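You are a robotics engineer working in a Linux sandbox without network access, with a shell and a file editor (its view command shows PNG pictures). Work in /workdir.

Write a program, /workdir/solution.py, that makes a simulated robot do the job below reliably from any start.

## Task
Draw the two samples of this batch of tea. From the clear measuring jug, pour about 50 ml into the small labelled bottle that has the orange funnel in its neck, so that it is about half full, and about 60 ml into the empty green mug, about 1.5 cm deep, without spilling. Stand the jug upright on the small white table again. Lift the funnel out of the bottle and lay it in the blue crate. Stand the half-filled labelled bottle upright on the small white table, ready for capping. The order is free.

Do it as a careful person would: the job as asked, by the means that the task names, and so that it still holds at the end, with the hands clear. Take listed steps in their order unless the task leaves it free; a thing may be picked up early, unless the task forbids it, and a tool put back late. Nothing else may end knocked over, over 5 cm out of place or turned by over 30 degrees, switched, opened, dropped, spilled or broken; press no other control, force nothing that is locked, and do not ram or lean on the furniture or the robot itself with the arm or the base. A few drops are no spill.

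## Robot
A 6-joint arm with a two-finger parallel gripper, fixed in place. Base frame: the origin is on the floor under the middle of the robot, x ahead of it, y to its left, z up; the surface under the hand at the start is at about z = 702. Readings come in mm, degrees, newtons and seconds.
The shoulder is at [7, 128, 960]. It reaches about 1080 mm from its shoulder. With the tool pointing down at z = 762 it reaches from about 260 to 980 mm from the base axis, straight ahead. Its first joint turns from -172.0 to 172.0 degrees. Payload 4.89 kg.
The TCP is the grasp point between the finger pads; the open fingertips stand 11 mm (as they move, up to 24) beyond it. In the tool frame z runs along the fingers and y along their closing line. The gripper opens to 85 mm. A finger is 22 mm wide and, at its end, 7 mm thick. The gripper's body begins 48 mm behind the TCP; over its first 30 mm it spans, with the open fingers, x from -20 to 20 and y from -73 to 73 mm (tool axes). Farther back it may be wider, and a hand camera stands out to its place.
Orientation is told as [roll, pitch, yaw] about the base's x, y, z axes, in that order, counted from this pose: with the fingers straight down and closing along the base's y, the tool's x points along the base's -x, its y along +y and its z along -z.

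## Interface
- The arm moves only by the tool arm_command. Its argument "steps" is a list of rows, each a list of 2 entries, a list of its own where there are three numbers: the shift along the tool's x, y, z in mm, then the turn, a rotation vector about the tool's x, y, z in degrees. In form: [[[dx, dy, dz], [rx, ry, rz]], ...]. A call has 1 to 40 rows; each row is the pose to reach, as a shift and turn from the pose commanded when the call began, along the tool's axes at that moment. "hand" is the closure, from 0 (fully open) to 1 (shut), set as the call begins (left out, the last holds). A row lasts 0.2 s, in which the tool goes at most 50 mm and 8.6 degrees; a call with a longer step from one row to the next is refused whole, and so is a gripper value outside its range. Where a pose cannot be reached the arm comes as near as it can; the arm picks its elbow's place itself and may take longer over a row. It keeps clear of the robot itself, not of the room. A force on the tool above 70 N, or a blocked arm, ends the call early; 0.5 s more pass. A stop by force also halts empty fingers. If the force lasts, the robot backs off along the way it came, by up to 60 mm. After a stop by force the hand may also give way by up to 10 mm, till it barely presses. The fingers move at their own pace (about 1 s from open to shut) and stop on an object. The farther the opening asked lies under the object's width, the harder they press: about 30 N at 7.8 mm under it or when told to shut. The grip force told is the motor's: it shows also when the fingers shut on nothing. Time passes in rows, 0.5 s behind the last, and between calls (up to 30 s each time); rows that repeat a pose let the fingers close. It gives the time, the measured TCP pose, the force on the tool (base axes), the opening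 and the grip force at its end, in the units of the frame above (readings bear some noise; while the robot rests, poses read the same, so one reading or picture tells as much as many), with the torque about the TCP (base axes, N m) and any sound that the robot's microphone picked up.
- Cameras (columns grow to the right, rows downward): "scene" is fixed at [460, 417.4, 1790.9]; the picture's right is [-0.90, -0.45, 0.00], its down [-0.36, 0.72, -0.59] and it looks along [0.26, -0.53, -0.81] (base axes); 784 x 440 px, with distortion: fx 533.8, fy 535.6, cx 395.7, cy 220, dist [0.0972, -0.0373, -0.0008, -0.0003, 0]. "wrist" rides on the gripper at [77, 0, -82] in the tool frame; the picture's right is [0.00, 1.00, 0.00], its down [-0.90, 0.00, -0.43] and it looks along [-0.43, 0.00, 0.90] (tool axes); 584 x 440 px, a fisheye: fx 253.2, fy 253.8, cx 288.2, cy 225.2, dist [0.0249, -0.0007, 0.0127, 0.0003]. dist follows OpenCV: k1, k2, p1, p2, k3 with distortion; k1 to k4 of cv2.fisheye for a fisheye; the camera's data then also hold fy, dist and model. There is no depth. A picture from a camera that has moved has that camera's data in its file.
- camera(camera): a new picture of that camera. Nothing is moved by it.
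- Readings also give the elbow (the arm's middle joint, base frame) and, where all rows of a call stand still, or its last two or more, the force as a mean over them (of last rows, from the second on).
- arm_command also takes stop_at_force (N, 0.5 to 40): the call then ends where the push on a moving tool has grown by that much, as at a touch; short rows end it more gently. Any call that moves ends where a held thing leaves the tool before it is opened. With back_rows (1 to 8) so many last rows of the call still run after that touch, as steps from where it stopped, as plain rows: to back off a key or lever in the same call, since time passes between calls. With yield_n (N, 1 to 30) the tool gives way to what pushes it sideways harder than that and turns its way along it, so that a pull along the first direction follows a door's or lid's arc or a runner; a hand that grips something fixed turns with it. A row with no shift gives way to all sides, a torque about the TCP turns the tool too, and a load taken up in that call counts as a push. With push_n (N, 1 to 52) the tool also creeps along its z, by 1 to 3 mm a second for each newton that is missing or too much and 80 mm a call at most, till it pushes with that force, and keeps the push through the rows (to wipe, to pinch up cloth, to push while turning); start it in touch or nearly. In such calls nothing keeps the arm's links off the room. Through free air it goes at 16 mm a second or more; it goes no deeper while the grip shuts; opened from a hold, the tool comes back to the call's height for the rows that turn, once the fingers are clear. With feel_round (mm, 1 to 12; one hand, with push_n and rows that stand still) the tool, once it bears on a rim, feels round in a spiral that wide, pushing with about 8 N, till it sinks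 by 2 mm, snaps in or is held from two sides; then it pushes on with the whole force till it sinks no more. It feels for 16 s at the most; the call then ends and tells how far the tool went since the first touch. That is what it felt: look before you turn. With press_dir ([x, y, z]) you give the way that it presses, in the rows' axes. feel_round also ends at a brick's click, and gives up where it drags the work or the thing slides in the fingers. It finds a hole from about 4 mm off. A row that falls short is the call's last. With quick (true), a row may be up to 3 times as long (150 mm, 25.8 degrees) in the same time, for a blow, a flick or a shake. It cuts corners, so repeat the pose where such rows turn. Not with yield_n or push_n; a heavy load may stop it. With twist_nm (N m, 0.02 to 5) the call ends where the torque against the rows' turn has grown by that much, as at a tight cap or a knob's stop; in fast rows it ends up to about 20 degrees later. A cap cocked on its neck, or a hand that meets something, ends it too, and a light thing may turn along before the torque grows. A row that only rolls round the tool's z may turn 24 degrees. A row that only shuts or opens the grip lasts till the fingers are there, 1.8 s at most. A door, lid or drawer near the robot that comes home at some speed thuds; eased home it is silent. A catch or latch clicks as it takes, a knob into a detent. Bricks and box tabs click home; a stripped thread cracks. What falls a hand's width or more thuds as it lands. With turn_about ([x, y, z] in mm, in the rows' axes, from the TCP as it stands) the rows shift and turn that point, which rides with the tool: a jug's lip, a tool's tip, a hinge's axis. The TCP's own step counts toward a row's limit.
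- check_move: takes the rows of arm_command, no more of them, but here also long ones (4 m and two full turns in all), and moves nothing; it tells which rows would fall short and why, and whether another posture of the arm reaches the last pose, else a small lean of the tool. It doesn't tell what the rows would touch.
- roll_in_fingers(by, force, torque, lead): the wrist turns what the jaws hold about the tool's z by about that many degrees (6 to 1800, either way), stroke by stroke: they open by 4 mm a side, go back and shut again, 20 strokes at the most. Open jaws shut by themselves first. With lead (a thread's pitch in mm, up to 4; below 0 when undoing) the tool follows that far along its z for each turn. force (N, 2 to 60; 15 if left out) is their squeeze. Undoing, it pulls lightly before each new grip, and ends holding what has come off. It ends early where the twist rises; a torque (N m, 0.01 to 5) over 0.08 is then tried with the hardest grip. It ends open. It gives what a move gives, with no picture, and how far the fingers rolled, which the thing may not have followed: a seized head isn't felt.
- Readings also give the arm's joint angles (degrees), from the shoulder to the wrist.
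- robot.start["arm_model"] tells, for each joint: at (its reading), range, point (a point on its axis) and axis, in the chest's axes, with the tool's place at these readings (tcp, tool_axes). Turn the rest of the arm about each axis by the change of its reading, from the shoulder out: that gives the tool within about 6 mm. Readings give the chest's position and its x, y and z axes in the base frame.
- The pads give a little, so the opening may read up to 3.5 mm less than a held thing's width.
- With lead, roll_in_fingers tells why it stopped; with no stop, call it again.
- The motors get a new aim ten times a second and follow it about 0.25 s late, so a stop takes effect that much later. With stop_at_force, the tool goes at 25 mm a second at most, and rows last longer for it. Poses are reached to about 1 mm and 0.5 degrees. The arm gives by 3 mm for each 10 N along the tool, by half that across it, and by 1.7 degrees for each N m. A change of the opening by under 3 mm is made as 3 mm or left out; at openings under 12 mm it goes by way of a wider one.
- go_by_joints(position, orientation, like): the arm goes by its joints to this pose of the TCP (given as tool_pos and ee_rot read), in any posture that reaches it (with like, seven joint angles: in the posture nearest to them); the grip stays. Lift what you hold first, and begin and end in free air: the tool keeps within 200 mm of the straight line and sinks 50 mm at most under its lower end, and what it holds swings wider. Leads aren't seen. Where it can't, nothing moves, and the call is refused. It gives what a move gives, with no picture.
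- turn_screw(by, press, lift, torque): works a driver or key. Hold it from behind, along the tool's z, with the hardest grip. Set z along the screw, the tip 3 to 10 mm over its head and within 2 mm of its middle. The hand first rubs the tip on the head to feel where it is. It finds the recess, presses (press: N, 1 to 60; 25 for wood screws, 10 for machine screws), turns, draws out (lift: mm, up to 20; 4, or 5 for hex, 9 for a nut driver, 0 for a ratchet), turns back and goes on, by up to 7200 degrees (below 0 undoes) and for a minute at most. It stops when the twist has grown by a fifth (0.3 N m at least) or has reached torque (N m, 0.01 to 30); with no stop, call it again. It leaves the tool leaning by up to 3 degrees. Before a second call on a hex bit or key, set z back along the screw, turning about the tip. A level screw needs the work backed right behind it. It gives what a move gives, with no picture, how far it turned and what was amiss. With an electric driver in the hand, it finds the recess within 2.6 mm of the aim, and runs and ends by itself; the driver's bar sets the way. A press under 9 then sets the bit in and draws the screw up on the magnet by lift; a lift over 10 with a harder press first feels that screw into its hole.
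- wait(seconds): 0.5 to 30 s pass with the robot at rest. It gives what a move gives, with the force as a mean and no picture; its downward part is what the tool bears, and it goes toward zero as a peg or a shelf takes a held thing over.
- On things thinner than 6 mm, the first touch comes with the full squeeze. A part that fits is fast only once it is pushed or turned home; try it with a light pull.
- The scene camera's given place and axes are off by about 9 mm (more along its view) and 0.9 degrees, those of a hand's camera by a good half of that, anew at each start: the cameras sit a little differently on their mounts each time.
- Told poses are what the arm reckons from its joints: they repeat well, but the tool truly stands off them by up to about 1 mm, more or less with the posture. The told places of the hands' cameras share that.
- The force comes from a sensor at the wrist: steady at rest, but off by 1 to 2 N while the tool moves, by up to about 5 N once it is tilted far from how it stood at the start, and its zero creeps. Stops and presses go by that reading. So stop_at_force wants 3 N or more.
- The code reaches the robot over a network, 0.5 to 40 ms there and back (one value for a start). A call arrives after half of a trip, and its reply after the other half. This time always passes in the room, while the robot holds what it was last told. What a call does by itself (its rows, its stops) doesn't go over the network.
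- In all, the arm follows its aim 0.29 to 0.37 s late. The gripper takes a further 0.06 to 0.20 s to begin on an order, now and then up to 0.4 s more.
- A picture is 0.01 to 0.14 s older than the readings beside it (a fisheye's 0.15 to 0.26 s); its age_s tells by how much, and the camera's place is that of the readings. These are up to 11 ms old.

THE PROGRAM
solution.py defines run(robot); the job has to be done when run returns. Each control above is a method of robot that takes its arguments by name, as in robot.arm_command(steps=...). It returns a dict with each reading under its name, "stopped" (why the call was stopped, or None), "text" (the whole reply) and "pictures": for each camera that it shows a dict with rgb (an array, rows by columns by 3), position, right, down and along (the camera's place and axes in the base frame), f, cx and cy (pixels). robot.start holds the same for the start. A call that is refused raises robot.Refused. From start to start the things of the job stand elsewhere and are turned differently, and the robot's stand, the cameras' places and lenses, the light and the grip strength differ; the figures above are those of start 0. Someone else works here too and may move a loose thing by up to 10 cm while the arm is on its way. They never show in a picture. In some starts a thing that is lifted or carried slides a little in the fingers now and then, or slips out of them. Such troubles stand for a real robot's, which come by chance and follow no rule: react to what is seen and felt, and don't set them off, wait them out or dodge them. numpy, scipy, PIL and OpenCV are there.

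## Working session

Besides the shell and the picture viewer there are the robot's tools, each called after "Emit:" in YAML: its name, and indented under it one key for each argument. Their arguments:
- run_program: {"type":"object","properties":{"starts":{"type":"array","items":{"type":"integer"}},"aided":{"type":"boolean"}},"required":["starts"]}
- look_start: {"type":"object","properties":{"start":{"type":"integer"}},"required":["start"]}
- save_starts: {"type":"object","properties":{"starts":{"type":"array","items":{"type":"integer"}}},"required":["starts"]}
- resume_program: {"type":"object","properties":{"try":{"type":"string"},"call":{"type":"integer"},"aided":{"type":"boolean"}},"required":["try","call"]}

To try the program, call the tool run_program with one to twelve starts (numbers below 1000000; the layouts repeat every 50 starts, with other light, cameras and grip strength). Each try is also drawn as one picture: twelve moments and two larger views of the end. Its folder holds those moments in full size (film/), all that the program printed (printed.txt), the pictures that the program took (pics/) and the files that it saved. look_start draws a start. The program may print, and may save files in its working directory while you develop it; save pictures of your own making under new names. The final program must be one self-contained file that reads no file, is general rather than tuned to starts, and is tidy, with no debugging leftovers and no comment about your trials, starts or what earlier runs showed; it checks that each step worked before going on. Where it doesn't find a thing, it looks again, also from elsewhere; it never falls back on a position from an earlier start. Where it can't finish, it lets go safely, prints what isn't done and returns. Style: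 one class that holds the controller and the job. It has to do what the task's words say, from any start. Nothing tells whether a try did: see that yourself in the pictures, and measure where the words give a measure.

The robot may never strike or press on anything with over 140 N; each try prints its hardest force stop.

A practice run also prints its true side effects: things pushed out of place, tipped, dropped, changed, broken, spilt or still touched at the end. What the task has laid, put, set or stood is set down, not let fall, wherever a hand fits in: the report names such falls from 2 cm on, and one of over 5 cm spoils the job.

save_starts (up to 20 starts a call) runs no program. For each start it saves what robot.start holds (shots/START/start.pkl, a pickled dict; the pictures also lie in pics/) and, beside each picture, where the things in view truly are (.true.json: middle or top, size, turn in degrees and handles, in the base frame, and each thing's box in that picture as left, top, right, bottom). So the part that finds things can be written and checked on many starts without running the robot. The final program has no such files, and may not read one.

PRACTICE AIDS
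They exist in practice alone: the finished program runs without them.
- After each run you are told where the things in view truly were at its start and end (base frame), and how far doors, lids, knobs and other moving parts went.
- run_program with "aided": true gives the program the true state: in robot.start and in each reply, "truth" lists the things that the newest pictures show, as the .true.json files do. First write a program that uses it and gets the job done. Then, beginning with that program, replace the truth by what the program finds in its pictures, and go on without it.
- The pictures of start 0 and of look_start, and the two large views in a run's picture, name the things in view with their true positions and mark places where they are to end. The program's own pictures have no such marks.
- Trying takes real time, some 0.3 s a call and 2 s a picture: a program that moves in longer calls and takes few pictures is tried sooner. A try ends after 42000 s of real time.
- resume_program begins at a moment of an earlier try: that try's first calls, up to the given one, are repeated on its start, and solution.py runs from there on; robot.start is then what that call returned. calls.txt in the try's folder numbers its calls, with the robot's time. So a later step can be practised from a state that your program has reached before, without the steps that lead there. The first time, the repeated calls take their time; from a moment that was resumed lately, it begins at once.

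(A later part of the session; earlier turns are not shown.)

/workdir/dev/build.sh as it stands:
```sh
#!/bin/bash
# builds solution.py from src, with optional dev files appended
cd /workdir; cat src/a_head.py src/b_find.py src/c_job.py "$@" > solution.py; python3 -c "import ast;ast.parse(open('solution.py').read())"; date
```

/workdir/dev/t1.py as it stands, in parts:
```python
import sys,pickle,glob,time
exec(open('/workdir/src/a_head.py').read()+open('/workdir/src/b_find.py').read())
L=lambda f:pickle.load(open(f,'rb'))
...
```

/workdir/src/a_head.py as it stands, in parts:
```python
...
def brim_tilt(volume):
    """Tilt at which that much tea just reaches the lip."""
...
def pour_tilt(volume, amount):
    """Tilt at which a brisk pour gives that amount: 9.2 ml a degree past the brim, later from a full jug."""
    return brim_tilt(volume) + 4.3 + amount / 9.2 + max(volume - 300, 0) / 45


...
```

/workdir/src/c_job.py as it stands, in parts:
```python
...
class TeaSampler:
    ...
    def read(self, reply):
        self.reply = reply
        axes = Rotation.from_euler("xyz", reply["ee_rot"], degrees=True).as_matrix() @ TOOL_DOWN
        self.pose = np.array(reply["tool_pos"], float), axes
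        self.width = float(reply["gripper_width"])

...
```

```bash
cd /workdir && cat src/b_find.py; ls runs | tail -20
```

```text
# ---------------------------------------------------------------- finding things

def fit_rim(view, vessel, guess, reaches=(4, 2)):
    """The middle of a vessel's rim near the guess, and the share of the seen rim that fits."""
    radius = vessel.profile[0, 0]

    def on_outline(points):
        wall = circle(np.cos(np.radians(vessel.flare))) - UP * np.sin(np.radians(vessel.flare))
        return in_sight(view, project(view, points)) & ((wall * (view.origin - points)).sum(1) < 0)

    def rim(x):
        return at_height(x, guess[2]) + circle(x[2]) @ turn([x[3], x[4], 0]).T

    stiffness = np.array([0.01, 0.01, 0.5, 1 / vessel.rock, 1 / vessel.rock])
    x, share = fit_curve(view, vessel.edge(view), rim, [*guess[:2], radius, 0, 0], reaches, stiffness, on_outline)
    return at_height(x, guess[2]), share if abs(x[2] - radius) < 3.5 else 0.0


def find_rims(view, vessel, bench, centre, half):
    """Likely places of a vessel's rim, as (quality, middle)."""
    radius, height = vessel.profile[0]
    found = []
    for contrast, guess in find_discs(view, vessel.colour(view), bench + height, radius, centre, half, count=3):
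        middle, share = fit_rim(view, vessel, guess)
        if contrast > 0.12 and share > 0.5:
            found.append((min(contrast, 0.6) * share, middle))
    return found


def best_rim(view, vessel, bench, known):
    """The likeliest place of a vessel's rim near where it was known to be, or None."""
    found = find_rims(view, vessel, bench, known, 130)
    return max(found, key=lambda sighting: sighting[0])[1] if found else None


def agreed(sightings):
    """The best place that more than one view agrees on."""
    groups = [[s for s in sightings if apart(s[1], middle) < 8] for _, middle in sightings]
    groups = [g for g in groups if len(g) > 1]
    if not groups:
        return None
    best = max(groups, key=lambda g: sum(quality for quality, _ in g))
    return np.average([middle for _, middle in best], axis=0, weights=[quality for quality, _ in best])


def find_crate(views, bench, centre, half, least):
    """The middle of the blue crate's top and the heading of its long side, if at least that share of it shows."""
    step, border, blue = 5.0, 25.0, 2.0
    for view in views:
        flat, grid, seen = plan_view(view, blueness(view), bench + CRATE_HEIGHT, centre, np.add(half, 200), step)
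        blue = np.minimum(blue, np.where(seen, cv2.morphologyEx(flat, cv2.MORPH_CLOSE, np.ones((7, 7))), 2.0))
    evidence = np.where(blue < 2, 2 * blue - 1, 0).astype(np.float32)
    offsets = np.stack(np.meshgrid(*[np.arange(-40, 41) * step] * 2), -1)
    best = (0.0, None, None)
    for heading in np.arange(0.0, 180.0, 3.0):
        outside = (np.abs(offsets @ turn([0, 0, heading])[:2, :2]) - CRATE_HALF).max(-1)
        shape = ((np.abs(outside + border) < border) * 1.0 - (np.abs(outside - border / 2) < border / 2))
        score = cv2.matchTemplate(evidence, shape.astype(np.float32), cv2.TM_CCORR) / np.abs(shape).sum()
        row, column = np.unravel_index(score.argmax(), score.shape)
        if score[row, column] > best[0]:
            best = (float(score[row, column]), grid[row + 40, column + 40], heading)
    return SimpleNamespace(middle=best[1], heading=best[2]) if best[0] > least else None


def find_table(view, z, centre, half):
    """The bare top of the small white table: its outline, and for each place the room round it."""
    step = 2.0
    flat, grid, seen = plan_view(view, paleness(view), z, centre, half, step)
    tone = np.log(smooth(flat, 1.0) + 10)
    even = np.hypot(*np.gradient(tone)) < 0.022
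    bare = seen & even & (tone > np.percentile(tone[seen], 92) - 0.35)
    bare = cv2.morphologyEx(bare.astype(np.uint8), cv2.MORPH_OPEN, np.ones((3, 3)))
    count, labels = cv2.connectedComponents(bare, connectivity=4)
    light = np.bincount(labels.ravel(), (flat.ravel() / flat.max()) ** 6.0, count)
    light[0] = 0
    top = labels == light.argmax()
    if count < 2 or top.sum() * step ** 2 < 15000:
        return None
    room = cv2.distanceTransform(np.pad(top, 1).astype(np.uint8), cv2.DIST_L2, 5)[1:-1, 1:-1] * step
    outline = cv2.convexHull(grid[top][:, :2].astype(np.float32))[:, 0]
    return SimpleNamespace(outline=outline, front=outline[:, 0].min(), places=grid[top], room=room[top])


def tea_shore(foot, axes, depth, angles):
    """The line where level tea, so deep on the jug's axis, meets the wall."""
    rise = way(angles) @ axes[2]
    z = (depth * axes[2, 2] - JUG_BORE * rise) / (axes[2, 2] + JUG_TAPER * rise)
    return foot + (way(angles) * (JUG_BORE + JUG_TAPER * z)[:, None] + UP * z[:, None]) @ axes.T


def through_mouth(view, points, foot, axes):
    """Which points inside the jug the camera sees through its mouth."""
    eye, inside = (view.origin - foot) @ axes, (points - foot) @ axes
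    crossing = eye + (inside - eye) * ((JUG_HEIGHT - eye[2]) / (inside[:, 2] - eye[2]))[:, None]
    return np.hypot(crossing[:, 0], crossing[:, 1]) < JUG_RIM - 4


def find_tea(view, centre, half):
    """The middle of the tea's surface in the upright jug, whose foot is near the centre and at its height."""
    dark, level = -paleness(view), np.eye(3)
    image = 0.5 * redness(view) - lightness(view)
    best = (0.7, None)
    for depth in (30, 55, 80, 105):
        for _, guess in find_discs(view, image, centre[2] + depth, JUG_BORE + JUG_TAPER * depth, centre, half, count=2):
            x, share = fit_curve(
                view, dark, lambda x: tea_shore(at_height(x, centre[2]), level, x[2], np.arange(0.0, 360.0, 4.0)),
                [guess[0], guess[1], depth], (8, 4, 2),
                usable=lambda points: in_sight(view, project(view, points))
                & through_mouth(view, points, at_height(points.mean(0), centre[2]), level))
            inner = project(view, at_height(x, centre[2] + x[2]) + circle(0.6 * JUG_BORE))
            red, shallow = np.percentile(sample(redness(view), inner), 30) > 0.2, x[2] < 35 and share > 0.9
            if share > best[0] and 4 < x[2] < JUG_HEIGHT - 5 and (red or shallow):
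                best = (share, at_height(x, centre[2] + x[2]))
    return best[1]


def handle_marks(view, foot):
    """For each heading of the standing jug's spout, how well its handle shows opposite as a pale, bluish strip."""
    image, pale = tint(view), paleness(view)
    strip = foot - way(HEADINGS)[:, None] * JUG_HANDLE[:, :1] + UP * JUG_HANDLE[:, 1:]
    lines = np.array([project(view, strip + way(HEADINGS + 90)[:, None] * side) for side in (-15, -9, 0, 9, 15)])
    tone, brightness = sample(image, lines), sample(pale, lines)
    white = np.percentile(brightness[2], 70)
    tone = np.maximum(tone, np.median(tone[2][brightness[2] >= white]))
    contrast = np.minimum(tone[1] - tone[0], tone[3] - tone[4]).clip(-0.01, 0.02)
    return np.minimum(contrast, contrast * ramp(brightness[1:4].min(0) / white, 0.25, 0.45)).mean(1)


def find_spout(marks):
    """The spout's heading from the handle's marks in one view or more; None while a rival is too near."""
    score = np.mean(marks, axis=0)
    off = wrap(HEADINGS - HEADINGS[score.argmax()])
    if score.max() < (1 + 1.6 / len(marks)) * max(0.004, score[np.abs(off) > 15].max()):
        return None
    peak = np.maximum(score - 0.6 * score.max(), 0) * (np.abs(off) < 8)
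    return HEADINGS[score.argmax()] + np.average(off, weights=peak)


def fit_jug_rim(view, foot, axes, reaches):
    """The share of the jug's rim that fits near this foot and these axes, with the foot and axes that it gives."""
    top = foot + axes[:, 2] * JUG_HEIGHT

    def pose(x):
        return top + axes @ x[:3], axes @ turn([x[3], x[4], 0])

    def rim(x):
        middle, tipped = pose(x)
        return middle + circle(JUG_RIM, 32, 328, 120) @ tipped.T

    x, share = fit_curve(view, paleness(view), rim, np.zeros(5), reaches, stiffness=0.01,
                         usable=lambda points: np.ones(len(points), bool))
    middle, tipped = pose(x)
    return share, middle - tipped[:, 2] * JUG_HEIGHT, tipped


def fit_tea_level(view, image, foot, axes):
    """The share of the tea's edge in the jug that fits where the image falls outward, and the tea's depth."""
    def shore(x):
        return tea_shore(foot, axes, x[0], np.linspace(-140, 140, 100))

    def fall(x):
        pixels = project(view, shore(x))
        normals = outward(pixels)
        return np.median(sample(image, pixels - 1.5 * normals) - sample(image, pixels + 1.5 * normals))

    x, share = fit_curve(view, image, shore, max(np.arange(10.0, 110.0, 0.5)[:, None], key=fall), (4, 2),
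                         usable=lambda points: through_mouth(view, points, foot, axes))
    return share, x[0]


def likely_seats(view, grip, foot, axes):
    """For each swing of the held jug, the slide at which its rim stands out most, as (foot, axes), best first."""
    image, aside = paleness(view), ((grip - foot) @ axes)[1]
    seats = np.stack(np.meshgrid(np.arange(-100, -50, 2), aside, np.arange(76, 132, 2)), -1).reshape(-1, 1, 3)
    found = []
    for swing in range(-20, 56, 2):
        swung = axes @ turn([0, swing, 0])
        rims = (circle(JUG_RIM + gap, 32, 328, 40) + UP * JUG_HEIGHT for gap in (-1, 2))
        inside, outside = (sample(image, project(view, grip + (rim - seats) @ swung.T)) for rim in rims)
        contrast = np.tanh((inside - outside) / 25).mean(1)
        found.append((contrast.max(), grip - swung @ seats[contrast.argmax(), 0], swung))
    return [seat[1:] for seat in sorted(found, key=lambda seat: -seat[0])]


def find_held_jug(view, grip, foot, axes):
    """The foot and axes of the jug that hangs from that grip, however it has slid, and its tea (None if unclear)."""
    fits = [fit_jug_rim(view, foot, axes, reaches) for reaches in ((4, 3, 2), (12, 7, 3, 2))]
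    fits += [fit_jug_rim(view, *seat, (5, 3, 2)) for seat in likely_seats(view, grip, foot, axes)[:5]]
    fits = [fit for fit in fits if fit[0] > 0.55 and np.linalg.norm((grip - fit[1]) @ fit[2] - JUG_GRIP) < 50
            and turn_between(axes, fit[2])[1] > -26]                  # a circle looks the same tipped far backward
    if not fits:
        return None
    _, foot, axes = max(fits, key=lambda fit: fit[0])
    share, depth = max(fit_tea_level(view, image, foot, axes) for image in (-paleness(view), warmth(view)))
    return SimpleNamespace(foot=foot, axes=axes, volume=level_volume(depth) if share > 0.6 else None)


def find_bottle(view, centre, half):
    """The foot of the bare, upright bottle, where its outline stands out of the cloth on all sides."""
    image = lightness(view)
    radii, heights = BOTTLE_PROFILE.T[:, :, None]
    out = circle(1.0, count=24)[:, None]
    for half, step in ((half, 2.5), (3.0, 0.5)):
        feet = plan_view(view, image, centre[2], centre, half, step)[1].reshape(-1, 1, 1, 3)
        inside, wall, outside = (feet + UP * heights + out * (radii + gap) for gap in (-2.5, 1.5, 3.0))
        rays, inside, outside = wall - view.origin, project(view, inside), project(view, outside)
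        outline = np.ones(rays.shape[:-1], bool)
        for radius, height in BOTTLE_PROFILE:
            crossing = view.origin + rays * (centre[2] + height - view.origin[2]) / rays[..., 2:]
            outline &= np.linalg.norm((crossing - feet)[..., :2], axis=-1) > radius
        contrast = np.tanh((sample(image, inside) - sample(image, outside)) / 0.3) * in_sight(view, outside)
        sides = (contrast * outline).reshape(len(feet), 4, -1).sum(2) / outline.reshape(len(feet), 4, -1).sum(2)
        score = (sides.mean(1) + sides.min(1)) / 2
        centre = feet[score.argmax(), 0, 0]
    return centre if score.max() > 0.45 else None


def sample_stands(view, foot):
    """Whether the round surface of the tea shows over that place on the white table, as in a standing bottle."""
    red = redness(view)
    return max(find_discs(view, red, foot[2] + depth, BOTTLE_PROFILE[0, 0] - 2, foot, 9)[0][0]
               for depth in range(30, 80, 10)) > 0.1


def resting_funnel(middle, heading):
    """The tip and axes of the funnel over that spot: lying with its stem toward the heading, or stem up (None)."""
    if heading is None:
        return middle + UP * FUNNEL_LENGTH, jug_axes(0, 180)
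    return middle + way(heading) * 50 + UP * 5, jug_axes(heading, -FUNNEL_LYING)


def find_loose_funnel(view, floor, centre, half):
    """The funnel on a level floor: the spot under it, its stem's heading, and the share of its outline that fits."""
    step, size, z = 2.0, 45, floor + 22
    flat, grid, seen = plan_view(view, orangeness(view), z, centre, half, step)
    orange = cv2.morphologyEx(((flat > 0.5) & seen).astype(np.uint8), cv2.MORPH_OPEN, np.ones((3, 3)))
    count, labels, stats, _ = cv2.connectedComponentsWithStats(orange)
    if count < 2 or stats[1:, cv2.CC_STAT_AREA].max() * step ** 2 < 1500:
        return None
    middle = at_height(grid[labels == 1 + stats[1:, cv2.CC_STAT_AREA].argmax()].mean(0), floor)
    orange, grid, seen = plan_view(view, orangeness(view), z, middle, (size + 12) * step, step)
    plain = plan_view(view, 1 - blueness(view), z, middle, (size + 12) * step, step)[0]
    evidence = (seen * np.where(orange > 0.5, 1, -plain)).astype(np.float32)
    fits = []
    for heading in [None, *range(0, 360, 6)]:
        tip, axes = resting_funnel(middle, heading)
        rings = [onto_height(view, project(view, tip + (circle(r, count=24) + UP * h) @ axes.T), z) - middle
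                 for r, h in FUNNEL_SHAPE]
        shape = np.zeros((2 * size, 2 * size), np.float32)
        for pair in zip(rings, rings[1:]):
            corners = np.vstack(pair)[:, :2] / step + size
            cv2.fillConvexPoly(shape, cv2.convexHull(corners.round().astype(np.int32)), 1)
        _, score, _, at = cv2.minMaxLoc(cv2.matchTemplate(evidence, shape, cv2.TM_CCORR))
        fits.append(SimpleNamespace(middle=at_height(grid[at[1] + size, at[0] + size], floor), heading=heading,
                                    share=score / max((evidence > 0).sum(), 1)))
    return max(fits, key=lambda fit: fit.share)


# flare: slope of the wall that has the rim's colour; rock: how far the rim may tilt;
# sample: what the jug gives up for it, with the drops that stay behind; back: the lip's place behind the middle.
MUG = SimpleNamespace(name="mug", profile=MUG_PROFILE, colour=whiteness, edge=paleness, flare=90.0, rock=0.1,
                      sample=62.0, back=15.0)
FUNNEL = SimpleNamespace(name="funnel", profile=FUNNEL_PROFILE, colour=orangeness, edge=warmth, flare=30.0, rock=8.0,
                         sample=52.0, back=12.0)
050_start9421
050_start9734
051_start11002
051_start11108
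051_start11217
051_start11319
051_start11424
051_start11528
051_start11633
051_start11738
051_start11842
051_start11944
051_start12011
051_start12149
052_start10013
052_start11319
052_start11633
052_start11738
052_start11944
052_start9734
```

```bash
cd /workdir && cat dev/x_law.py && python3 - <<'E'
import re
p='src/a_head.py'; s=open(p).read()
s=s.replace('''9.2 ml a degree past the brim, later from a full jug."""
    return brim_tilt(volume) + 4.3 + amount / 9.2 + max(volume - 300, 0) / 45''','''6.8 ml a degree past the brim, later from a full jug."""
    return brim_tilt(volume) + 2.5 + amount / 6.8 + max(volume - 295, 0) / 43''')
open(p,'w').write(s)
E
grep -n -A3 "def pour_tilt" src/a_head.py; for d in runs/052_*; do echo $d; grep -i -E "law|pour" $d/printed.txt | head -12; done
```

```text
def _run(self):
    self.survey(); self.survey_table(); self.take_jug()
    k = int(abs(self.places['mug'][1])) % 3
    for vessel, amount in [(MUG, 62), (FUNNEL, 52)] + [(MUG, a) for a in ((8, 25, 52), (15, 62, 8), (35, 10, 20))[k]]:
        self.sight(vessel); v0 = self.volume; seat = self.swing()
        ok = self.pour_once(vessel, self.pour_heading(vessel), amount); s0 = self.swing()
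        self.sight(vessel)
        print('LAW', vessel.name, ok, round(v0, 1), amount, round(pour_tilt(v0, amount) - brim_tilt(v0), 2), round(v0 - self.volume, 1), 'slid', round(self.swing() - s0, 1))
def run(robot):
    try: _run(TeaSampler(robot))
    except RuntimeError as e: print('stopped', e)
157:def pour_tilt(volume, amount):
158-    """Tilt at which a brisk pour gives that amount: 6.8 ml a degree past the brim, later from a full jug."""
159-    return brim_tilt(volume) + 2.5 + amount / 6.8 + max(volume - 295, 0) / 43
160-
runs/052_start10013
LAW mug True 369.1 62 12.57 55.6 slid -0.1
LAW funnel True 314.0 52 10.26 52.0 slid -0.1
LAW mug True 261.7 35 8.1 36.2 slid -0.2
LAW mug True 225.6 10 5.39 20.1 slid -0.3
LAW mug True 205.7 20 6.47 30.5 slid -0.1
runs/052_start11319
runs/052_start11633
LAW mug True 369.2 62 12.58 59.5 slid 0.1
LAW funnel True 308.6 52 10.14 50.8 slid -0.0
LAW mug True 257.8 8 5.17 20.6 slid 0.1
LAW mug True 237.1 25 7.02 31.1 slid 0.2
LAW mug True 204.7 52 9.95 51.5 slid 0.2
runs/052_start11738
LAW mug True 369.2 62 12.58 56.2 slid 0.1
LAW funnel True 311.7 52 10.21 47.8 slid -0.0
LAW mug True 263.9 15 5.93 21.2 slid 0.3
LAW mug True 242.9 62 11.04 58.4 slid 0.0
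LAW mug True 183.8 8 5.17 18.4 slid 0.3
runs/052_start11944
LAW mug True 368.6 62 12.56 56.9 slid -0.1
LAW funnel True 312.5 52 10.23 50.2 slid 0.2
LAW mug True 263.3 8 5.17 17.4 slid 0.1
LAW mug True 246.0 25 7.02 30.3 slid -0.0
LAW mug True 215.5 52 9.95 51.7 slid 0.1
runs/052_start9734
LAW mug True 369.0 62 12.57 56.4 slid -0.2
LAW funnel True 311.9 52 10.22 47.8 slid -0.0
LAW mug True 264.3 35 8.1 34.8 slid -0.2
LAW mug True 229.4 10 5.39 19.2 slid -0.2
LAW mug True 210.6 20 6.47 26.4 slid 0.1
```

```bash
cd /workdir && dev/build.sh && awk 'length>120{print FILENAME": "FNR}' solution.py; python3 -m pyflakes solution.py 2>&1 | head; python3 - <<'E'
import ast,re,collections
s=open('/workdir/solution.py').read(); t=ast.parse(s)
names=set()
for n in ast.walk(t):
    if isinstance(n,(ast.FunctionDef,ast.ClassDef)): names.add(n.name)
for n in t.body:
    if isinstance(n,ast.Assign):
        for x in ast.walk(n.targets[0]):
            if isinstance(x,ast.Name): names.add(x.id)
print([n for n in names if len(re.findall(r'\b'+n+r'\b',s))<2])
E
cp -r src dev/src_053
```

```text
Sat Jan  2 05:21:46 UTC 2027
python3.13: No module named pyflakes
['__init__']
```

Emit:
run_program:
  starts: [13001,13105,13212,13320,13426,13533,13642,13749,13810,13919,14028,14137]

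```text
start 13001: the program ran to its end; ended at 219 s after 139 calls; force stops 0; side effects: none; picture: runs/053_start13001/film.png
truly, at the start (base frame, mm): measuring jug middle [907.0, 81.0, 1009.0], turned 10.0 degrees; labelled sample bottle middle [570.0, -100.0, 756.0], turned -90.0 degrees; tasting mug middle [349.0, -39.0, 749.0], turned 109.0 degrees; white lap table top [965.0, -100.0, 949.0], turned -90.0 degrees; small orange funnel middle [570.0, -100.0, 815.0], turned -90.0 degrees; crate top [526.0, -325.0, 714.0], turned -86.0 degrees
truly, at the end (base frame, mm): measuring jug middle [909.0, 81.0, 1009.0], turned 10.0 degrees; labelled sample bottle middle [863.0, -284.0, 1003.0], turned -103.0 degrees; tasting mug middle [349.0, -39.0, 749.0], turned 109.0 degrees; white lap table top [965.0, -100.0, 949.0], turned -90.0 degrees; small orange funnel middle [493.0, -297.0, 735.0], turned -106.0 degrees; crate top [526.0, -325.0, 714.0], turned -86.0 degrees; white screw cap middle [927.0, -259.0, 956.0], turned -30.0 degrees; open tea bottle middle [890.0, -105.0, 1003.0], turned 50.0 degrees; white screw cap middle [927.0, -220.0, 956.0], turned 120.0 degrees; white screw cap middle [942.0, -186.0, 956.0], turned -90.0 degrees; white screw cap middle [1025.0, -207.0, 1053.0], turned 145.0 degrees; white screw cap middle [1038.0, -260.0, 1053.0], turned -168.0 degrees; open tea bottle middle [892.0, -5.0, 1003.0], turned -20.0 degrees; white screw cap middle [1024.0, -162.0, 1053.0], turned 98.0 degrees; small tea bottle middle [1025.0, -207.0, 1003.0], turned 145.0 degrees; white lap table middle [956.0, -101.0, 932.0], turned -90.0 degrees
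truly, parts that move: right table leg turns from 0 (shut) to 99 (open) degrees: -0 at the start, -0 to -0 on the way, -0 at the end
Poured 63 ml into the mug.
Poured 56 ml into the funnel.
The job is done.

start 13105: the program ran to its end; ended at 353 s after 228 calls; force stops 0; side effects: none; picture: runs/053_start13105/film.png
truly, at the start (base frame, mm): measuring jug middle [879.0, 186.0, 1009.0], turned 180.0 degrees; labelled sample bottle middle [570.0, 0.0, 756.0], turned -90.0 degrees; tasting mug middle [406.0, 217.0, 749.0], turned -74.0 degrees; white lap table top [965.0, 0.0, 949.0], turned -90.0 degrees; small orange funnel middle [570.0, 0.0, 815.0], turned -90.0 degrees; crate top [584.0, -262.0, 714.0], turned 19.0 degrees; open tea bottle middle [890.0, -5.0, 1003.0], turned 50.0 degrees; open tea bottle middle [892.0, 95.0, 1003.0], turned -20.0 degrees
truly, at the end (base frame, mm): measuring jug middle [869.0, 178.0, 1009.0], turned 24.0 degrees; labelled sample bottle middle [863.0, -187.0, 1003.0], turned -139.0 degrees; tasting mug middle [406.0, 217.0, 749.0], turned -74.0 degrees; white lap table top [965.0, 0.0, 949.0], turned -90.0 degrees; small orange funnel middle [553.0, -230.0, 735.0], turned -126.0 degrees; crate top [584.0, -262.0, 714.0], turned 19.0 degrees; white screw cap middle [927.0, -159.0, 956.0], turned -30.0 degrees; white screw cap middle [927.0, -120.0, 956.0], turned 120.0 degrees; open tea bottle middle [890.0, -5.0, 1003.0], turned 50.0 degrees; white screw cap middle [942.0, -86.0, 956.0], turned -90.0 degrees; white screw cap middle [1025.0, -107.0, 1053.0], turned 145.0 degrees; white screw cap middle [1038.0, -160.0, 1053.0], turned -168.0 degrees; white screw cap middle [1024.0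, -62.0, 1053.0], turned 98.0 degrees; small tea bottle middle [1025.0, -107.0, 1003.0], turned 145.0 degrees; open tea bottle middle [892.0, 95.0, 1003.0], turned -20.0 degrees; small tea bottle middle [1038.0, -160.0, 1003.0], turned -168.0 degrees
truly, parts that move: right table leg turns from 0 (shut) to 99 (open) degrees: -0 at the start, -0 to -0 on the way, -0 at the end
Poured 65 ml into the mug.
Poured 53 ml into the funnel.
The job is done.

start 13212: the program ran to its end; ended at 222 s after 139 calls; force stops 0; side effects: none; picture: runs/053_start13212/film.png
truly, at the start (base frame, mm): measuring jug middle [907.0, 181.0, 1009.0], turned 10.0 degrees; labelled sample bottle middle [570.0, 0.0, 756.0], turned -90.0 degrees; tasting mug middle [612.0, 223.0, 749.0], turned 107.0 degrees; white lap table top [965.0, 0.0, 949.0], turned -90.0 degrees; small orange funnel middle [570.0, 0.0, 815.0], turned -90.0 degrees; crate top [442.0, -379.0, 714.0], turned -22.0 degrees
truly, at the end (base frame, mm): measuring jug middle [909.0, 182.0, 1009.0], turned 10.0 degrees; labelled sample bottle middle [863.0, -189.0, 1003.0], turned -138.0 degrees; tasting mug middle [612.0, 223.0, 749.0], turned 107.0 degrees; white lap table top [965.0, 0.0, 949.0], turned -90.0 degrees; small orange funnel middle [411.0, -413.0, 735.0], turned -40.0 degrees; crate top [442.0, -379.0, 714.0], turned -22.0 degrees; white screw cap middle [927.0, -159.0, 956.0], turned -30.0 degrees; white screw cap middle [927.0, -120.0, 956.0], turned 120.0 degrees; open tea bottle middle [890.0, -5.0, 1003.0], turned 50.0 degrees; white screw cap middle [942.0, -86.0, 956.0], turned -90.0 degrees; white screw cap middle [1025.0, -107.0, 1053.0], turned 145.0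 degrees; white screw cap middle [1038.0, -160.0, 1053.0], turned -168.0 degrees; white screw cap middle [1024.0, -62.0, 1053.0], turned 98.0 degrees; small tea bottle middle [1025.0, -107.0, 1003.0], turned 145.0 degrees; open tea bottle middle [892.0, 95.0, 1003.0], turned -20.0 degrees; small tea bottle middle [1038.0, -160.0, 1003.0], turned -168.0 degrees
truly, parts that move: phone side button slides from 0 (shut) to 1 (open) mm: -0 at the start, -0 to -0 on the way, -0 at the end; left table leg turns from 0 (shut) to 99 (open) degrees: -0 at the start, -0 to -0 on the way, -0 at the end
Poured 64 ml into the mug.
Poured 52 ml into the funnel.
The job is done.

start 13320: the program ran to its end; ended at 146 s after 123 calls; force stops 0; side effects: jug tipped; spilled 368 ml or g; jug is still touched; funnel was dragged, not carried; something was spilt; picture: runs/053_start13320/film.png
truly, at the start (base frame, mm): measuring jug middle [907.0, 131.0, 1009.0], turned 10.0 degrees; labelled sample bottle middle [570.0, -50.0, 756.0], turned -90.0 degrees; tasting mug middle [634.0, 166.0, 749.0], turned 131.0 degrees; white lap table top [965.0, -50.0, 949.0], turned -90.0 degrees; small orange funnel middle [570.0, -50.0, 815.0], turned -90.0 degrees; crate top [372.0, -187.0, 714.0], turned -84.0 degrees
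truly, at the end (base frame, mm): measuring jug middle [582.0, -203.0, 770.0], turned 9.0 degrees; labelled sample bottle middle [518.0, -67.0, 723.0], turned -8.0 degrees; tasting mug middle [634.0, 166.0, 749.0], turned 131.0 degrees; white lap table top [965.0, -50.0, 949.0], turned -90.0 degrees; small orange funnel middle [508.0, -129.0, 728.0], turned -9.0 degrees; crate top [372.0, -187.0, 714.0], turned -84.0 degrees; bottle crate middle [372.0, -187.0, 745.0], turned -84.0 degrees; white screw cap middle [806.0, -424.0, 806.0], turned 105.0 degrees; small tea bottle middle [806.0, -424.0, 756.0], turned 105.0 degrees; white screw cap middle [844.0, -405.0, 806.0], turned -78.0 degrees; small tea bottle middle [844.0, -405.0, 756.0], turned -78.0 degrees; white screw cap middle [810.0, -468.0, 806.0], turned 166.0 degrees; white screw cap middle [928.0, -209.0, 956.0], turned -30.0 degrees; white screw cap middle [927.0, -170.0, 956.0], turned 120.0 degrees; small tea bottle middle [810.0, -468.0, 756.0], turned 166.0 degrees; open tea bottle middle [890.0, -55.0, 1003.0], turned 50.0 degrees
Trouble: the jug has slid in the fingers.
Trouble: the jug bears too early to be level.
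Trouble: the jug's seat in the fingers is not seen.
Trouble: the jug's seat in the fingers is not seen.
Trouble: the jug's seat in the fingers is not seen.
Trouble: the jug's seat in the fingers is not seen.
Trouble: the jug's seat in the fingers is not seen.
Trouble: the jug's seat in the fingers is not seen.
Trouble: the jug's seat in the fingers is not seen.
Trouble: the jug's seat in the fingers is not seen.
Trouble: the jug bears too early to be level.
Trouble: the jug bears too early to be level.
Trouble: the jug bears too early to be level.
Trouble: the jug bears too early to be level.
Trouble: the jug bears too early to be level.
Not done: pour the mug's sample; pour the bottle's sample; stand the jug on the white table; lay the funnel in the crate; stand the bottle on the white table.

start 13426: the program ran to its end; ended at 227 s after 142 calls; force stops 0; side effects: none; picture: runs/053_start13426/film.png
truly, at the start (base frame, mm): measuring jug middle [957.0, 181.0, 1009.0], turned 10.0 degrees; labelled sample bottle middle [620.0, 0.0, 756.0], turned -90.0 degrees; tasting mug middle [763.0, 78.0, 749.0], turned 114.0 degrees; white lap table top [1015.0, 0.0, 949.0], turned -90.0 degrees; small orange funnel middle [620.0, 0.0, 815.0], turned -90.0 degrees; crate top [473.0, -390.0, 714.0], turned -107.0 degrees
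truly, at the end (base frame, mm): measuring jug middle [959.0, 181.0, 1009.0], turned 9.0 degrees; labelled sample bottle middle [914.0, -181.0, 1003.0], turned -137.0 degrees; tasting mug middle [763.0, 78.0, 749.0], turned 114.0 degrees; white lap table top [1015.0, 0.0, 949.0], turned -90.0 degrees; small orange funnel middle [440.0, -360.0, 735.0], turned -132.0 degrees; crate top [473.0, -390.0, 714.0], turned -107.0 degrees; white screw cap middle [977.0, -159.0, 956.0], turned -30.0 degrees; open tea bottle middle [940.0, -5.0, 1003.0], turned 50.0 degrees; white screw cap middle [977.0, -120.0, 956.0], turned 120.0 degrees; white screw cap middle [992.0, -86.0, 956.0], turned -90.0 degrees; white screw cap middle [1075.0, -107.0, 1053.0], turned 145.0 degrees; white screw cap middle [1088.0, -160.0, 1053.0], turned -168.0 degrees; white screw cap middle [1074.0, -62.0, 1053.0], turned 98.0 degrees; open tea bottle middle [942.0, 95.0, 1003.0], turned -20.0 degrees; small tea bottle middle [1075.0, -107.0, 1003.0], turned 145.0 degrees; white lap table middle [1006.0, -1.0, 932.0], turned -90.0 degrees
truly, parts that move: left table leg turns from 0 (shut) to 99 (open) degrees: -0 at the start, -0 to -0 on the way, -0 at the end; right table leg turns from 0 (shut) to 99 (open) degrees: -0 at the start, -0 to -0 on the way, -0 at the end
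Poured 63 ml into the mug.
Poured 51 ml into the funnel.
The job is done.

start 13533: the program ran to its end; ended at 216 s after 137 calls; force stops 0; side effects: none; picture: runs/053_start13533/film.png
truly, at the start (base frame, mm): measuring jug middle [907.0, 131.0, 1009.0], turned 10.0 degrees; labelled sample bottle middle [570.0, -50.0, 756.0], turned -90.0 degrees; tasting mug middle [282.0, 93.0, 749.0], turned 159.0 degrees; small orange funnel middle [570.0, -50.0, 815.0], turned -90.0 degrees; crate top [365.0, -384.0, 714.0], turned -96.0 degrees
truly, at the end (base frame, mm): measuring jug middle [909.0, 133.0, 1009.0], turned 10.0 degrees; labelled sample bottle middle [864.0, -236.0, 1003.0], turned -135.0 degrees; tasting mug middle [282.0, 93.0, 749.0], turned 159.0 degrees; white lap table top [965.0, -50.0, 949.0], turned -90.0 degrees; small orange funnel middle [334.0, -355.0, 735.0], turned -117.0 degrees; crate top [365.0, -384.0, 714.0], turned -96.0 degrees; white screw cap middle [927.0, -209.0, 956.0], turned -30.0 degrees; white screw cap middle [927.0, -170.0, 956.0], turned 120.0 degrees; open tea bottle middle [890.0, -55.0, 1003.0], turned 50.0 degrees; white screw cap middle [942.0, -136.0, 956.0], turned -90.0 degrees; white screw cap middle [1025.0, -157.0, 1053.0], turned 145.0 degrees; white screw cap middle [1038.0, -210.0, 1053.0], turned -168.0 degrees; white screw cap middle [1024.0, -112.0, 1053.0], turned 98.0 degrees; open tea bottle middle [892.0, 45.0, 1003.0], turned -20.0 degrees; small tea bottle middle [1025.0, -157.0, 1003.0], turned 145.0 degrees; white lap table middle [956.0, -51.0, 932.0], turned -90.0 degrees
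truly, parts that move: right table leg turns from 0 (shut) to 99 (open) degrees: -0 at the start, -0 to -0 on the way, -0 at the end; left table leg turns from 0 (shut) to 99 (open) degrees: -0 at the start, -0 to -0 on the way, -0 at the end
Poured 65 ml into the mug.
Poured 50 ml into the funnel.
The job is done.

start 13642: the program ran to its end; ended at 326 s after 202 calls; force stops 0; side effects: none; picture: runs/053_start13642/film.png
truly, at the start (base frame, mm): measuring jug middle [937.0, 137.0, 1009.0], turned 177.0 degrees; labelled sample bottle middle [620.0, -50.0, 756.0], turned -90.0 degrees; tasting mug middle [678.0, 197.0, 749.0], turned -9.0 degrees; white lap table top [1015.0, -50.0, 949.0], turned -90.0 degrees; small orange funnel middle [620.0, -50.0, 815.0], turned -90.0 degrees; crate top [552.0, -353.0, 714.0], turned -22.0 degrees
truly, at the end (base frame, mm): measuring jug middle [917.0, 135.0, 1009.0], turned 13.0 degrees; labelled sample bottle middle [912.0, -230.0, 1003.0], turned -136.0 degrees; tasting mug middle [678.0, 197.0, 749.0], turned -9.0 degrees; white lap table top [1015.0, -50.0, 949.0], turned -90.0 degrees; small orange funnel middle [516.0, -383.0, 735.0], turned -49.0 degrees; crate top [552.0, -353.0, 714.0], turned -22.0 degrees; white screw cap middle [977.0, -209.0, 956.0], turned -30.0 degrees; open tea bottle middle [940.0, -55.0, 1003.0], turned 50.0 degrees; white screw cap middle [977.0, -170.0, 956.0], turned 120.0 degrees; white screw cap middle [992.0, -136.0, 956.0], turned -90.0 degrees; white screw cap middle [1075.0, -157.0, 1053.0], turned 145.0 degrees; white screw cap middle [1088.0, -210.0, 1053.0], turned -168.0 degrees; open tea bottle middle [942.0, 45.0, 1003.0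], turned -20.0 degrees; white screw cap middle [1074.0, -112.0, 1053.0], turned 98.0 degrees; small tea bottle middle [1075.0, -157.0, 1003.0], turned 145.0 degrees; white lap table middle [1006.0, -51.0, 932.0], turned -90.0 degrees
truly, parts that move: left table leg turns from 0 (shut) to 99 (open) degrees: -0 at the start, -0 to -0 on the way, -0 at the end; phone side button slides from 0 (shut) to 1 (open) mm: -0 at the start, -0 to -0 on the way, -0 at the end; right table leg turns from 0 (shut) to 99 (open) degrees: -0 at the start, -0 to -0 on the way, -0 at the end
Poured 65 ml into the mug.
Poured 49 ml into the funnel.
The job is done.

start 13749: the program ran to its end; ended at 224 s after 145 calls; force stops 0; side effects: none; picture: runs/053_start13749/film.png
truly, at the start (base frame, mm): measuring jug middle [907.0, 131.0, 1009.0], turned 10.0 degrees; labelled sample bottle middle [570.0, -50.0, 756.0], turned -90.0 degrees; tasting mug middle [336.0, 167.0, 749.0], turned 109.0 degrees; white lap table top [965.0, -50.0, 949.0], turned -90.0 degrees; small orange funnel middle [570.0, -50.0, 815.0], turned -90.0 degrees; crate top [589.0, -384.0, 714.0], turned -102.0 degrees
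truly, at the end (base frame, mm): measuring jug middle [909.0, 132.0, 1009.0], turned 9.0 degrees; labelled sample bottle middle [865.0, -241.0, 1003.0], turned -135.0 degrees; tasting mug middle [336.0, 167.0, 749.0], turned 109.0 degrees; white lap table top [965.0, -50.0, 949.0], turned -90.0 degrees; small orange funnel middle [560.0, -352.0, 735.0], turned -123.0 degrees; crate top [589.0, -384.0, 714.0], turned -102.0 degrees; white screw cap middle [927.0, -209.0, 956.0], turned -30.0 degrees; white screw cap middle [927.0, -170.0, 956.0], turned 120.0 degrees; open tea bottle middle [890.0, -55.0, 1003.0], turned 50.0 degrees; white screw cap middle [942.0, -136.0, 956.0], turned -90.0 degrees; white screw cap middle [1025.0, -157.0, 1053.0], turned 145.0 degrees; white screw cap middle [1038.0, -210.0, 1053.0], turned -168.0 degrees; white screw cap middle [1024.0, -112.0, 1053.0], turned 98.0 degrees; small tea bottle middle [1025.0, -157.0, 1003.0], turned 145.0 degrees; open tea bottle middle [892.0, 45.0, 1003.0], turned -20.0 degrees; small tea bottle middle [1038.0, -210.0, 1003.0], turned -168.0 degrees
truly, parts that move: right table leg turns from 0 (shut) to 99 (open) degrees: -0 at the start, -0 to -0 on the way, -0 at the end
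Poured 61 ml into the mug.
Poured 53 ml into the funnel.
The job is done.

start 13810: the program ran to its end; ended at 215 s after 135 calls; force stops 0; side effects: none; picture: runs/053_start13810/film.png
truly, at the start (base frame, mm): measuring jug middle [907.0, 131.0, 1009.0], turned 10.0 degrees; labelled sample bottle middle [570.0, -50.0, 756.0], turned -90.0 degrees; tasting mug middle [403.0, 71.0, 749.0], turned 124.0 degrees; small orange funnel middle [570.0, -50.0, 815.0], turned -90.0 degrees; crate top [565.0, -410.0, 714.0], turned 50.0 degrees
truly, at the end (base frame, mm): measuring jug middle [909.0, 132.0, 1009.0], turned 10.0 degrees; labelled sample bottle middle [865.0, -236.0, 1003.0], turned -135.0 degrees; tasting mug middle [403.0, 71.0, 749.0], turned 124.0 degrees; white lap table top [965.0, -50.0, 949.0], turned -90.0 degrees; small orange funnel middle [543.0, -377.0, 735.0], turned -147.0 degrees; crate top [565.0, -410.0, 714.0], turned 50.0 degrees; white screw cap middle [927.0, -209.0, 956.0], turned -30.0 degrees; open tea bottle middle [890.0, -55.0, 1003.0], turned 50.0 degrees; white screw cap middle [927.0, -170.0, 956.0], turned 120.0 degrees; white screw cap middle [942.0, -136.0, 956.0], turned -90.0 degrees; white screw cap middle [1025.0, -157.0, 1053.0], turned 145.0 degrees; white screw cap middle [1038.0, -210.0, 1053.0], turned -168.0 degrees; white screw cap middle [1024.0, -112.0, 1053.0], turned 98.0 degrees; open tea bottle middle [892.0, 45.0, 1003.0], turned -20.0 degrees; small tea bottle middle [1025.0, -157.0, 1003.0], turned 145.0 degrees; white lap table middle [956.0, -51.0, 932.0], turned -90.0 degrees
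truly, parts that move: left table leg turns from 0 (shut) to 99 (open) degrees: -0 at the start, -0 to -0 on the way, -0 at the end; right table leg turns from 0 (shut) to 99 (open) degrees: -0 at the start, -0 to -0 on the way, -0 at the end
Poured 65 ml into the mug.
Poured 49 ml into the funnel.
The job is done.

start 13919: the program ran to its end; ended at 232 s after 141 calls; force stops 0; side effects: none; picture: runs/053_start13919/film.png
truly, at the start (base frame, mm): measuring jug middle [907.0, 131.0, 1009.0], turned 10.0 degrees; labelled sample bottle middle [570.0, -50.0, 756.0], turned -90.0 degrees; tasting mug middle [327.0, 112.0, 749.0], turned -50.0 degrees; white lap table top [965.0, -50.0, 949.0], turned -90.0 degrees; small orange funnel middle [570.0, -50.0, 815.0], turned -90.0 degrees; crate top [362.0, -390.0, 714.0], turned -74.0 degrees
truly, at the end (base frame, mm): measuring jug middle [910.0, 131.0, 1009.0], turned 10.0 degrees; labelled sample bottle middle [865.0, -232.0, 1003.0], turned -135.0 degrees; tasting mug middle [327.0, 112.0, 749.0], turned -50.0 degrees; white lap table top [965.0, -50.0, 949.0], turned -90.0 degrees; small orange funnel middle [334.0, -423.0, 735.0], turned -30.0 degrees; crate top [362.0, -390.0, 714.0], turned -74.0 degrees; white screw cap middle [927.0, -209.0, 956.0], turned -30.0 degrees; open tea bottle middle [890.0, -55.0, 1003.0], turned 50.0 degrees; white screw cap middle [927.0, -170.0, 956.0], turned 120.0 degrees; white screw cap middle [942.0, -136.0, 956.0], turned -90.0 degrees; white screw cap middle [1025.0, -157.0, 1053.0], turned 145.0 degrees; white screw cap middle [1038.0, -210.0, 1053.0], turned -168.0 degrees; open tea bottle middle [892.0, 45.0, 1003.0],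 turned -20.0 degrees; white screw cap middle [1024.0, -112.0, 1053.0], turned 98.0 degrees; small tea bottle middle [1025.0, -157.0, 1003.0], turned 145.0 degrees; white lap table middle [956.0, -51.0, 932.0], turned -90.0 degrees
truly, parts that move: right table leg turns from 0 (shut) to 99 (open) degrees: -0 at the start, -0 to -0 on the way, -0 at the end
Poured 62 ml into the mug.
Poured 53 ml into the funnel.
The job is done.

start 14028: the program ran to its end; ended at 234 s after 144 calls; force stops 0; side effects: none; picture: runs/053_start14028/film.png
truly, at the start (base frame, mm): measuring jug middle [907.0, 131.0, 1009.0], turned 10.0 degrees; labelled sample bottle middle [570.0, -50.0, 756.0], turned -90.0 degrees; tasting mug middle [550.0, 170.0, 749.0], turned -149.0 degrees; white lap table top [965.0, -50.0, 949.0], turned -90.0 degrees; small orange funnel middle [570.0, -50.0, 815.0], turned -90.0 degrees; crate top [598.0, -301.0, 714.0], turned 44.0 degrees
truly, at the end (base frame, mm): measuring jug middle [909.0, 131.0, 1009.0], turned 11.0 degrees; labelled sample bottle middle [862.0, -227.0, 1003.0], turned -135.0 degrees; tasting mug middle [550.0, 170.0, 749.0], turned -149.0 degrees; white lap table top [965.0, -50.0, 949.0], turned -90.0 degrees; small orange funnel middle [629.0, -314.0, 735.0], turned 87.0 degrees; crate top [598.0, -301.0, 714.0], turned 44.0 degrees; open tea bottle middle [890.0, -55.0, 1003.0], turned 50.0 degrees; white screw cap middle [927.0, -209.0, 956.0], turned -30.0 degrees; white screw cap middle [927.0, -170.0, 956.0], turned 120.0 degrees; white screw cap middle [942.0, -136.0, 956.0], turned -90.0 degrees; white screw cap middle [1025.0, -157.0, 1053.0], turned 145.0 degrees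; white screw cap middle [1038.0, -210.0, 1053.0], turned -168.0 degrees; open tea bottle middle [892.0, 45.0, 1003.0], turned -20.0 degrees; white screw cap middle [1024.0, -112.0, 1053.0], turned 98.0 degrees; small tea bottle middle [1025.0, -157.0, 1003.0], turned 145.0 degrees; white lap table middle [956.0, -51.0, 932.0], turned -90.0 degrees
truly, parts that move: right table leg turns from 0 (shut) to 99 (open) degrees: -0 at the start, -0 to -0 on the way, -0 at the end
Poured 64 ml into the mug.
Poured 50 ml into the funnel.
The job is done.

start 14137: the program ran to its end; ended at 221 s after 144 calls; force stops 0; side effects: none; picture: runs/053_start14137/film.png
truly, at the start (base frame, mm): measuring jug middle [907.0, 131.0, 1009.0], turned 10.0 degrees; labelled sample bottle middle [570.0, -50.0, 756.0], turned -90.0 degrees; tasting mug middle [527.0, 66.0, 749.0], turned -99.0 degrees; white lap table top [965.0, -50.0, 949.0], turned -90.0 degrees; small orange funnel middle [570.0, -50.0, 815.0], turned -90.0 degrees; crate top [578.0, -430.0, 714.0], turned 70.0 degrees
truly, at the end (base frame, mm): measuring jug middle [909.0, 131.0, 1009.0], turned 10.0 degrees; labelled sample bottle middle [866.0, -240.0, 1003.0], turned -150.0 degrees; tasting mug middle [527.0, 66.0, 749.0], turned -99.0 degrees; white lap table top [965.0, -50.0, 949.0], turned -90.0 degrees; small orange funnel middle [544.0, -400.0, 735.0], turned -128.0 degrees; crate top [578.0, -430.0, 714.0], turned 70.0 degrees; white screw cap middle [927.0, -209.0, 956.0], turned -30.0 degrees; white screw cap middle [927.0, -170.0, 956.0], turned 120.0 degrees; open tea bottle middle [890.0, -55.0, 1003.0], turned 50.0 degrees; white screw cap middle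 [942.0, -136.0, 956.0], turned -90.0 degrees; white screw cap middle [1025.0, -157.0, 1053.0], turned 145.0 degrees; white screw cap middle [1038.0, -210.0, 1053.0], turned -168.0 degrees; white screw cap middle [1024.0, -112.0, 1053.0], turned 98.0 degrees; open tea bottle middle [892.0, 45.0, 1003.0], turned -20.0 degrees; small tea bottle middle [1025.0, -157.0, 1003.0], turned 145.0 degrees; small tea bottle middle [1038.0, -210.0, 1003.0], turned -168.0 degrees
truly, parts that move: right table leg turns from 0 (shut) to 99 (open) degrees: -0 at the start, -0 to -0 on the way, -0 at the end
Poured 66 ml into the mug.
Poured 52 ml into the funnel.
The job is done.
```

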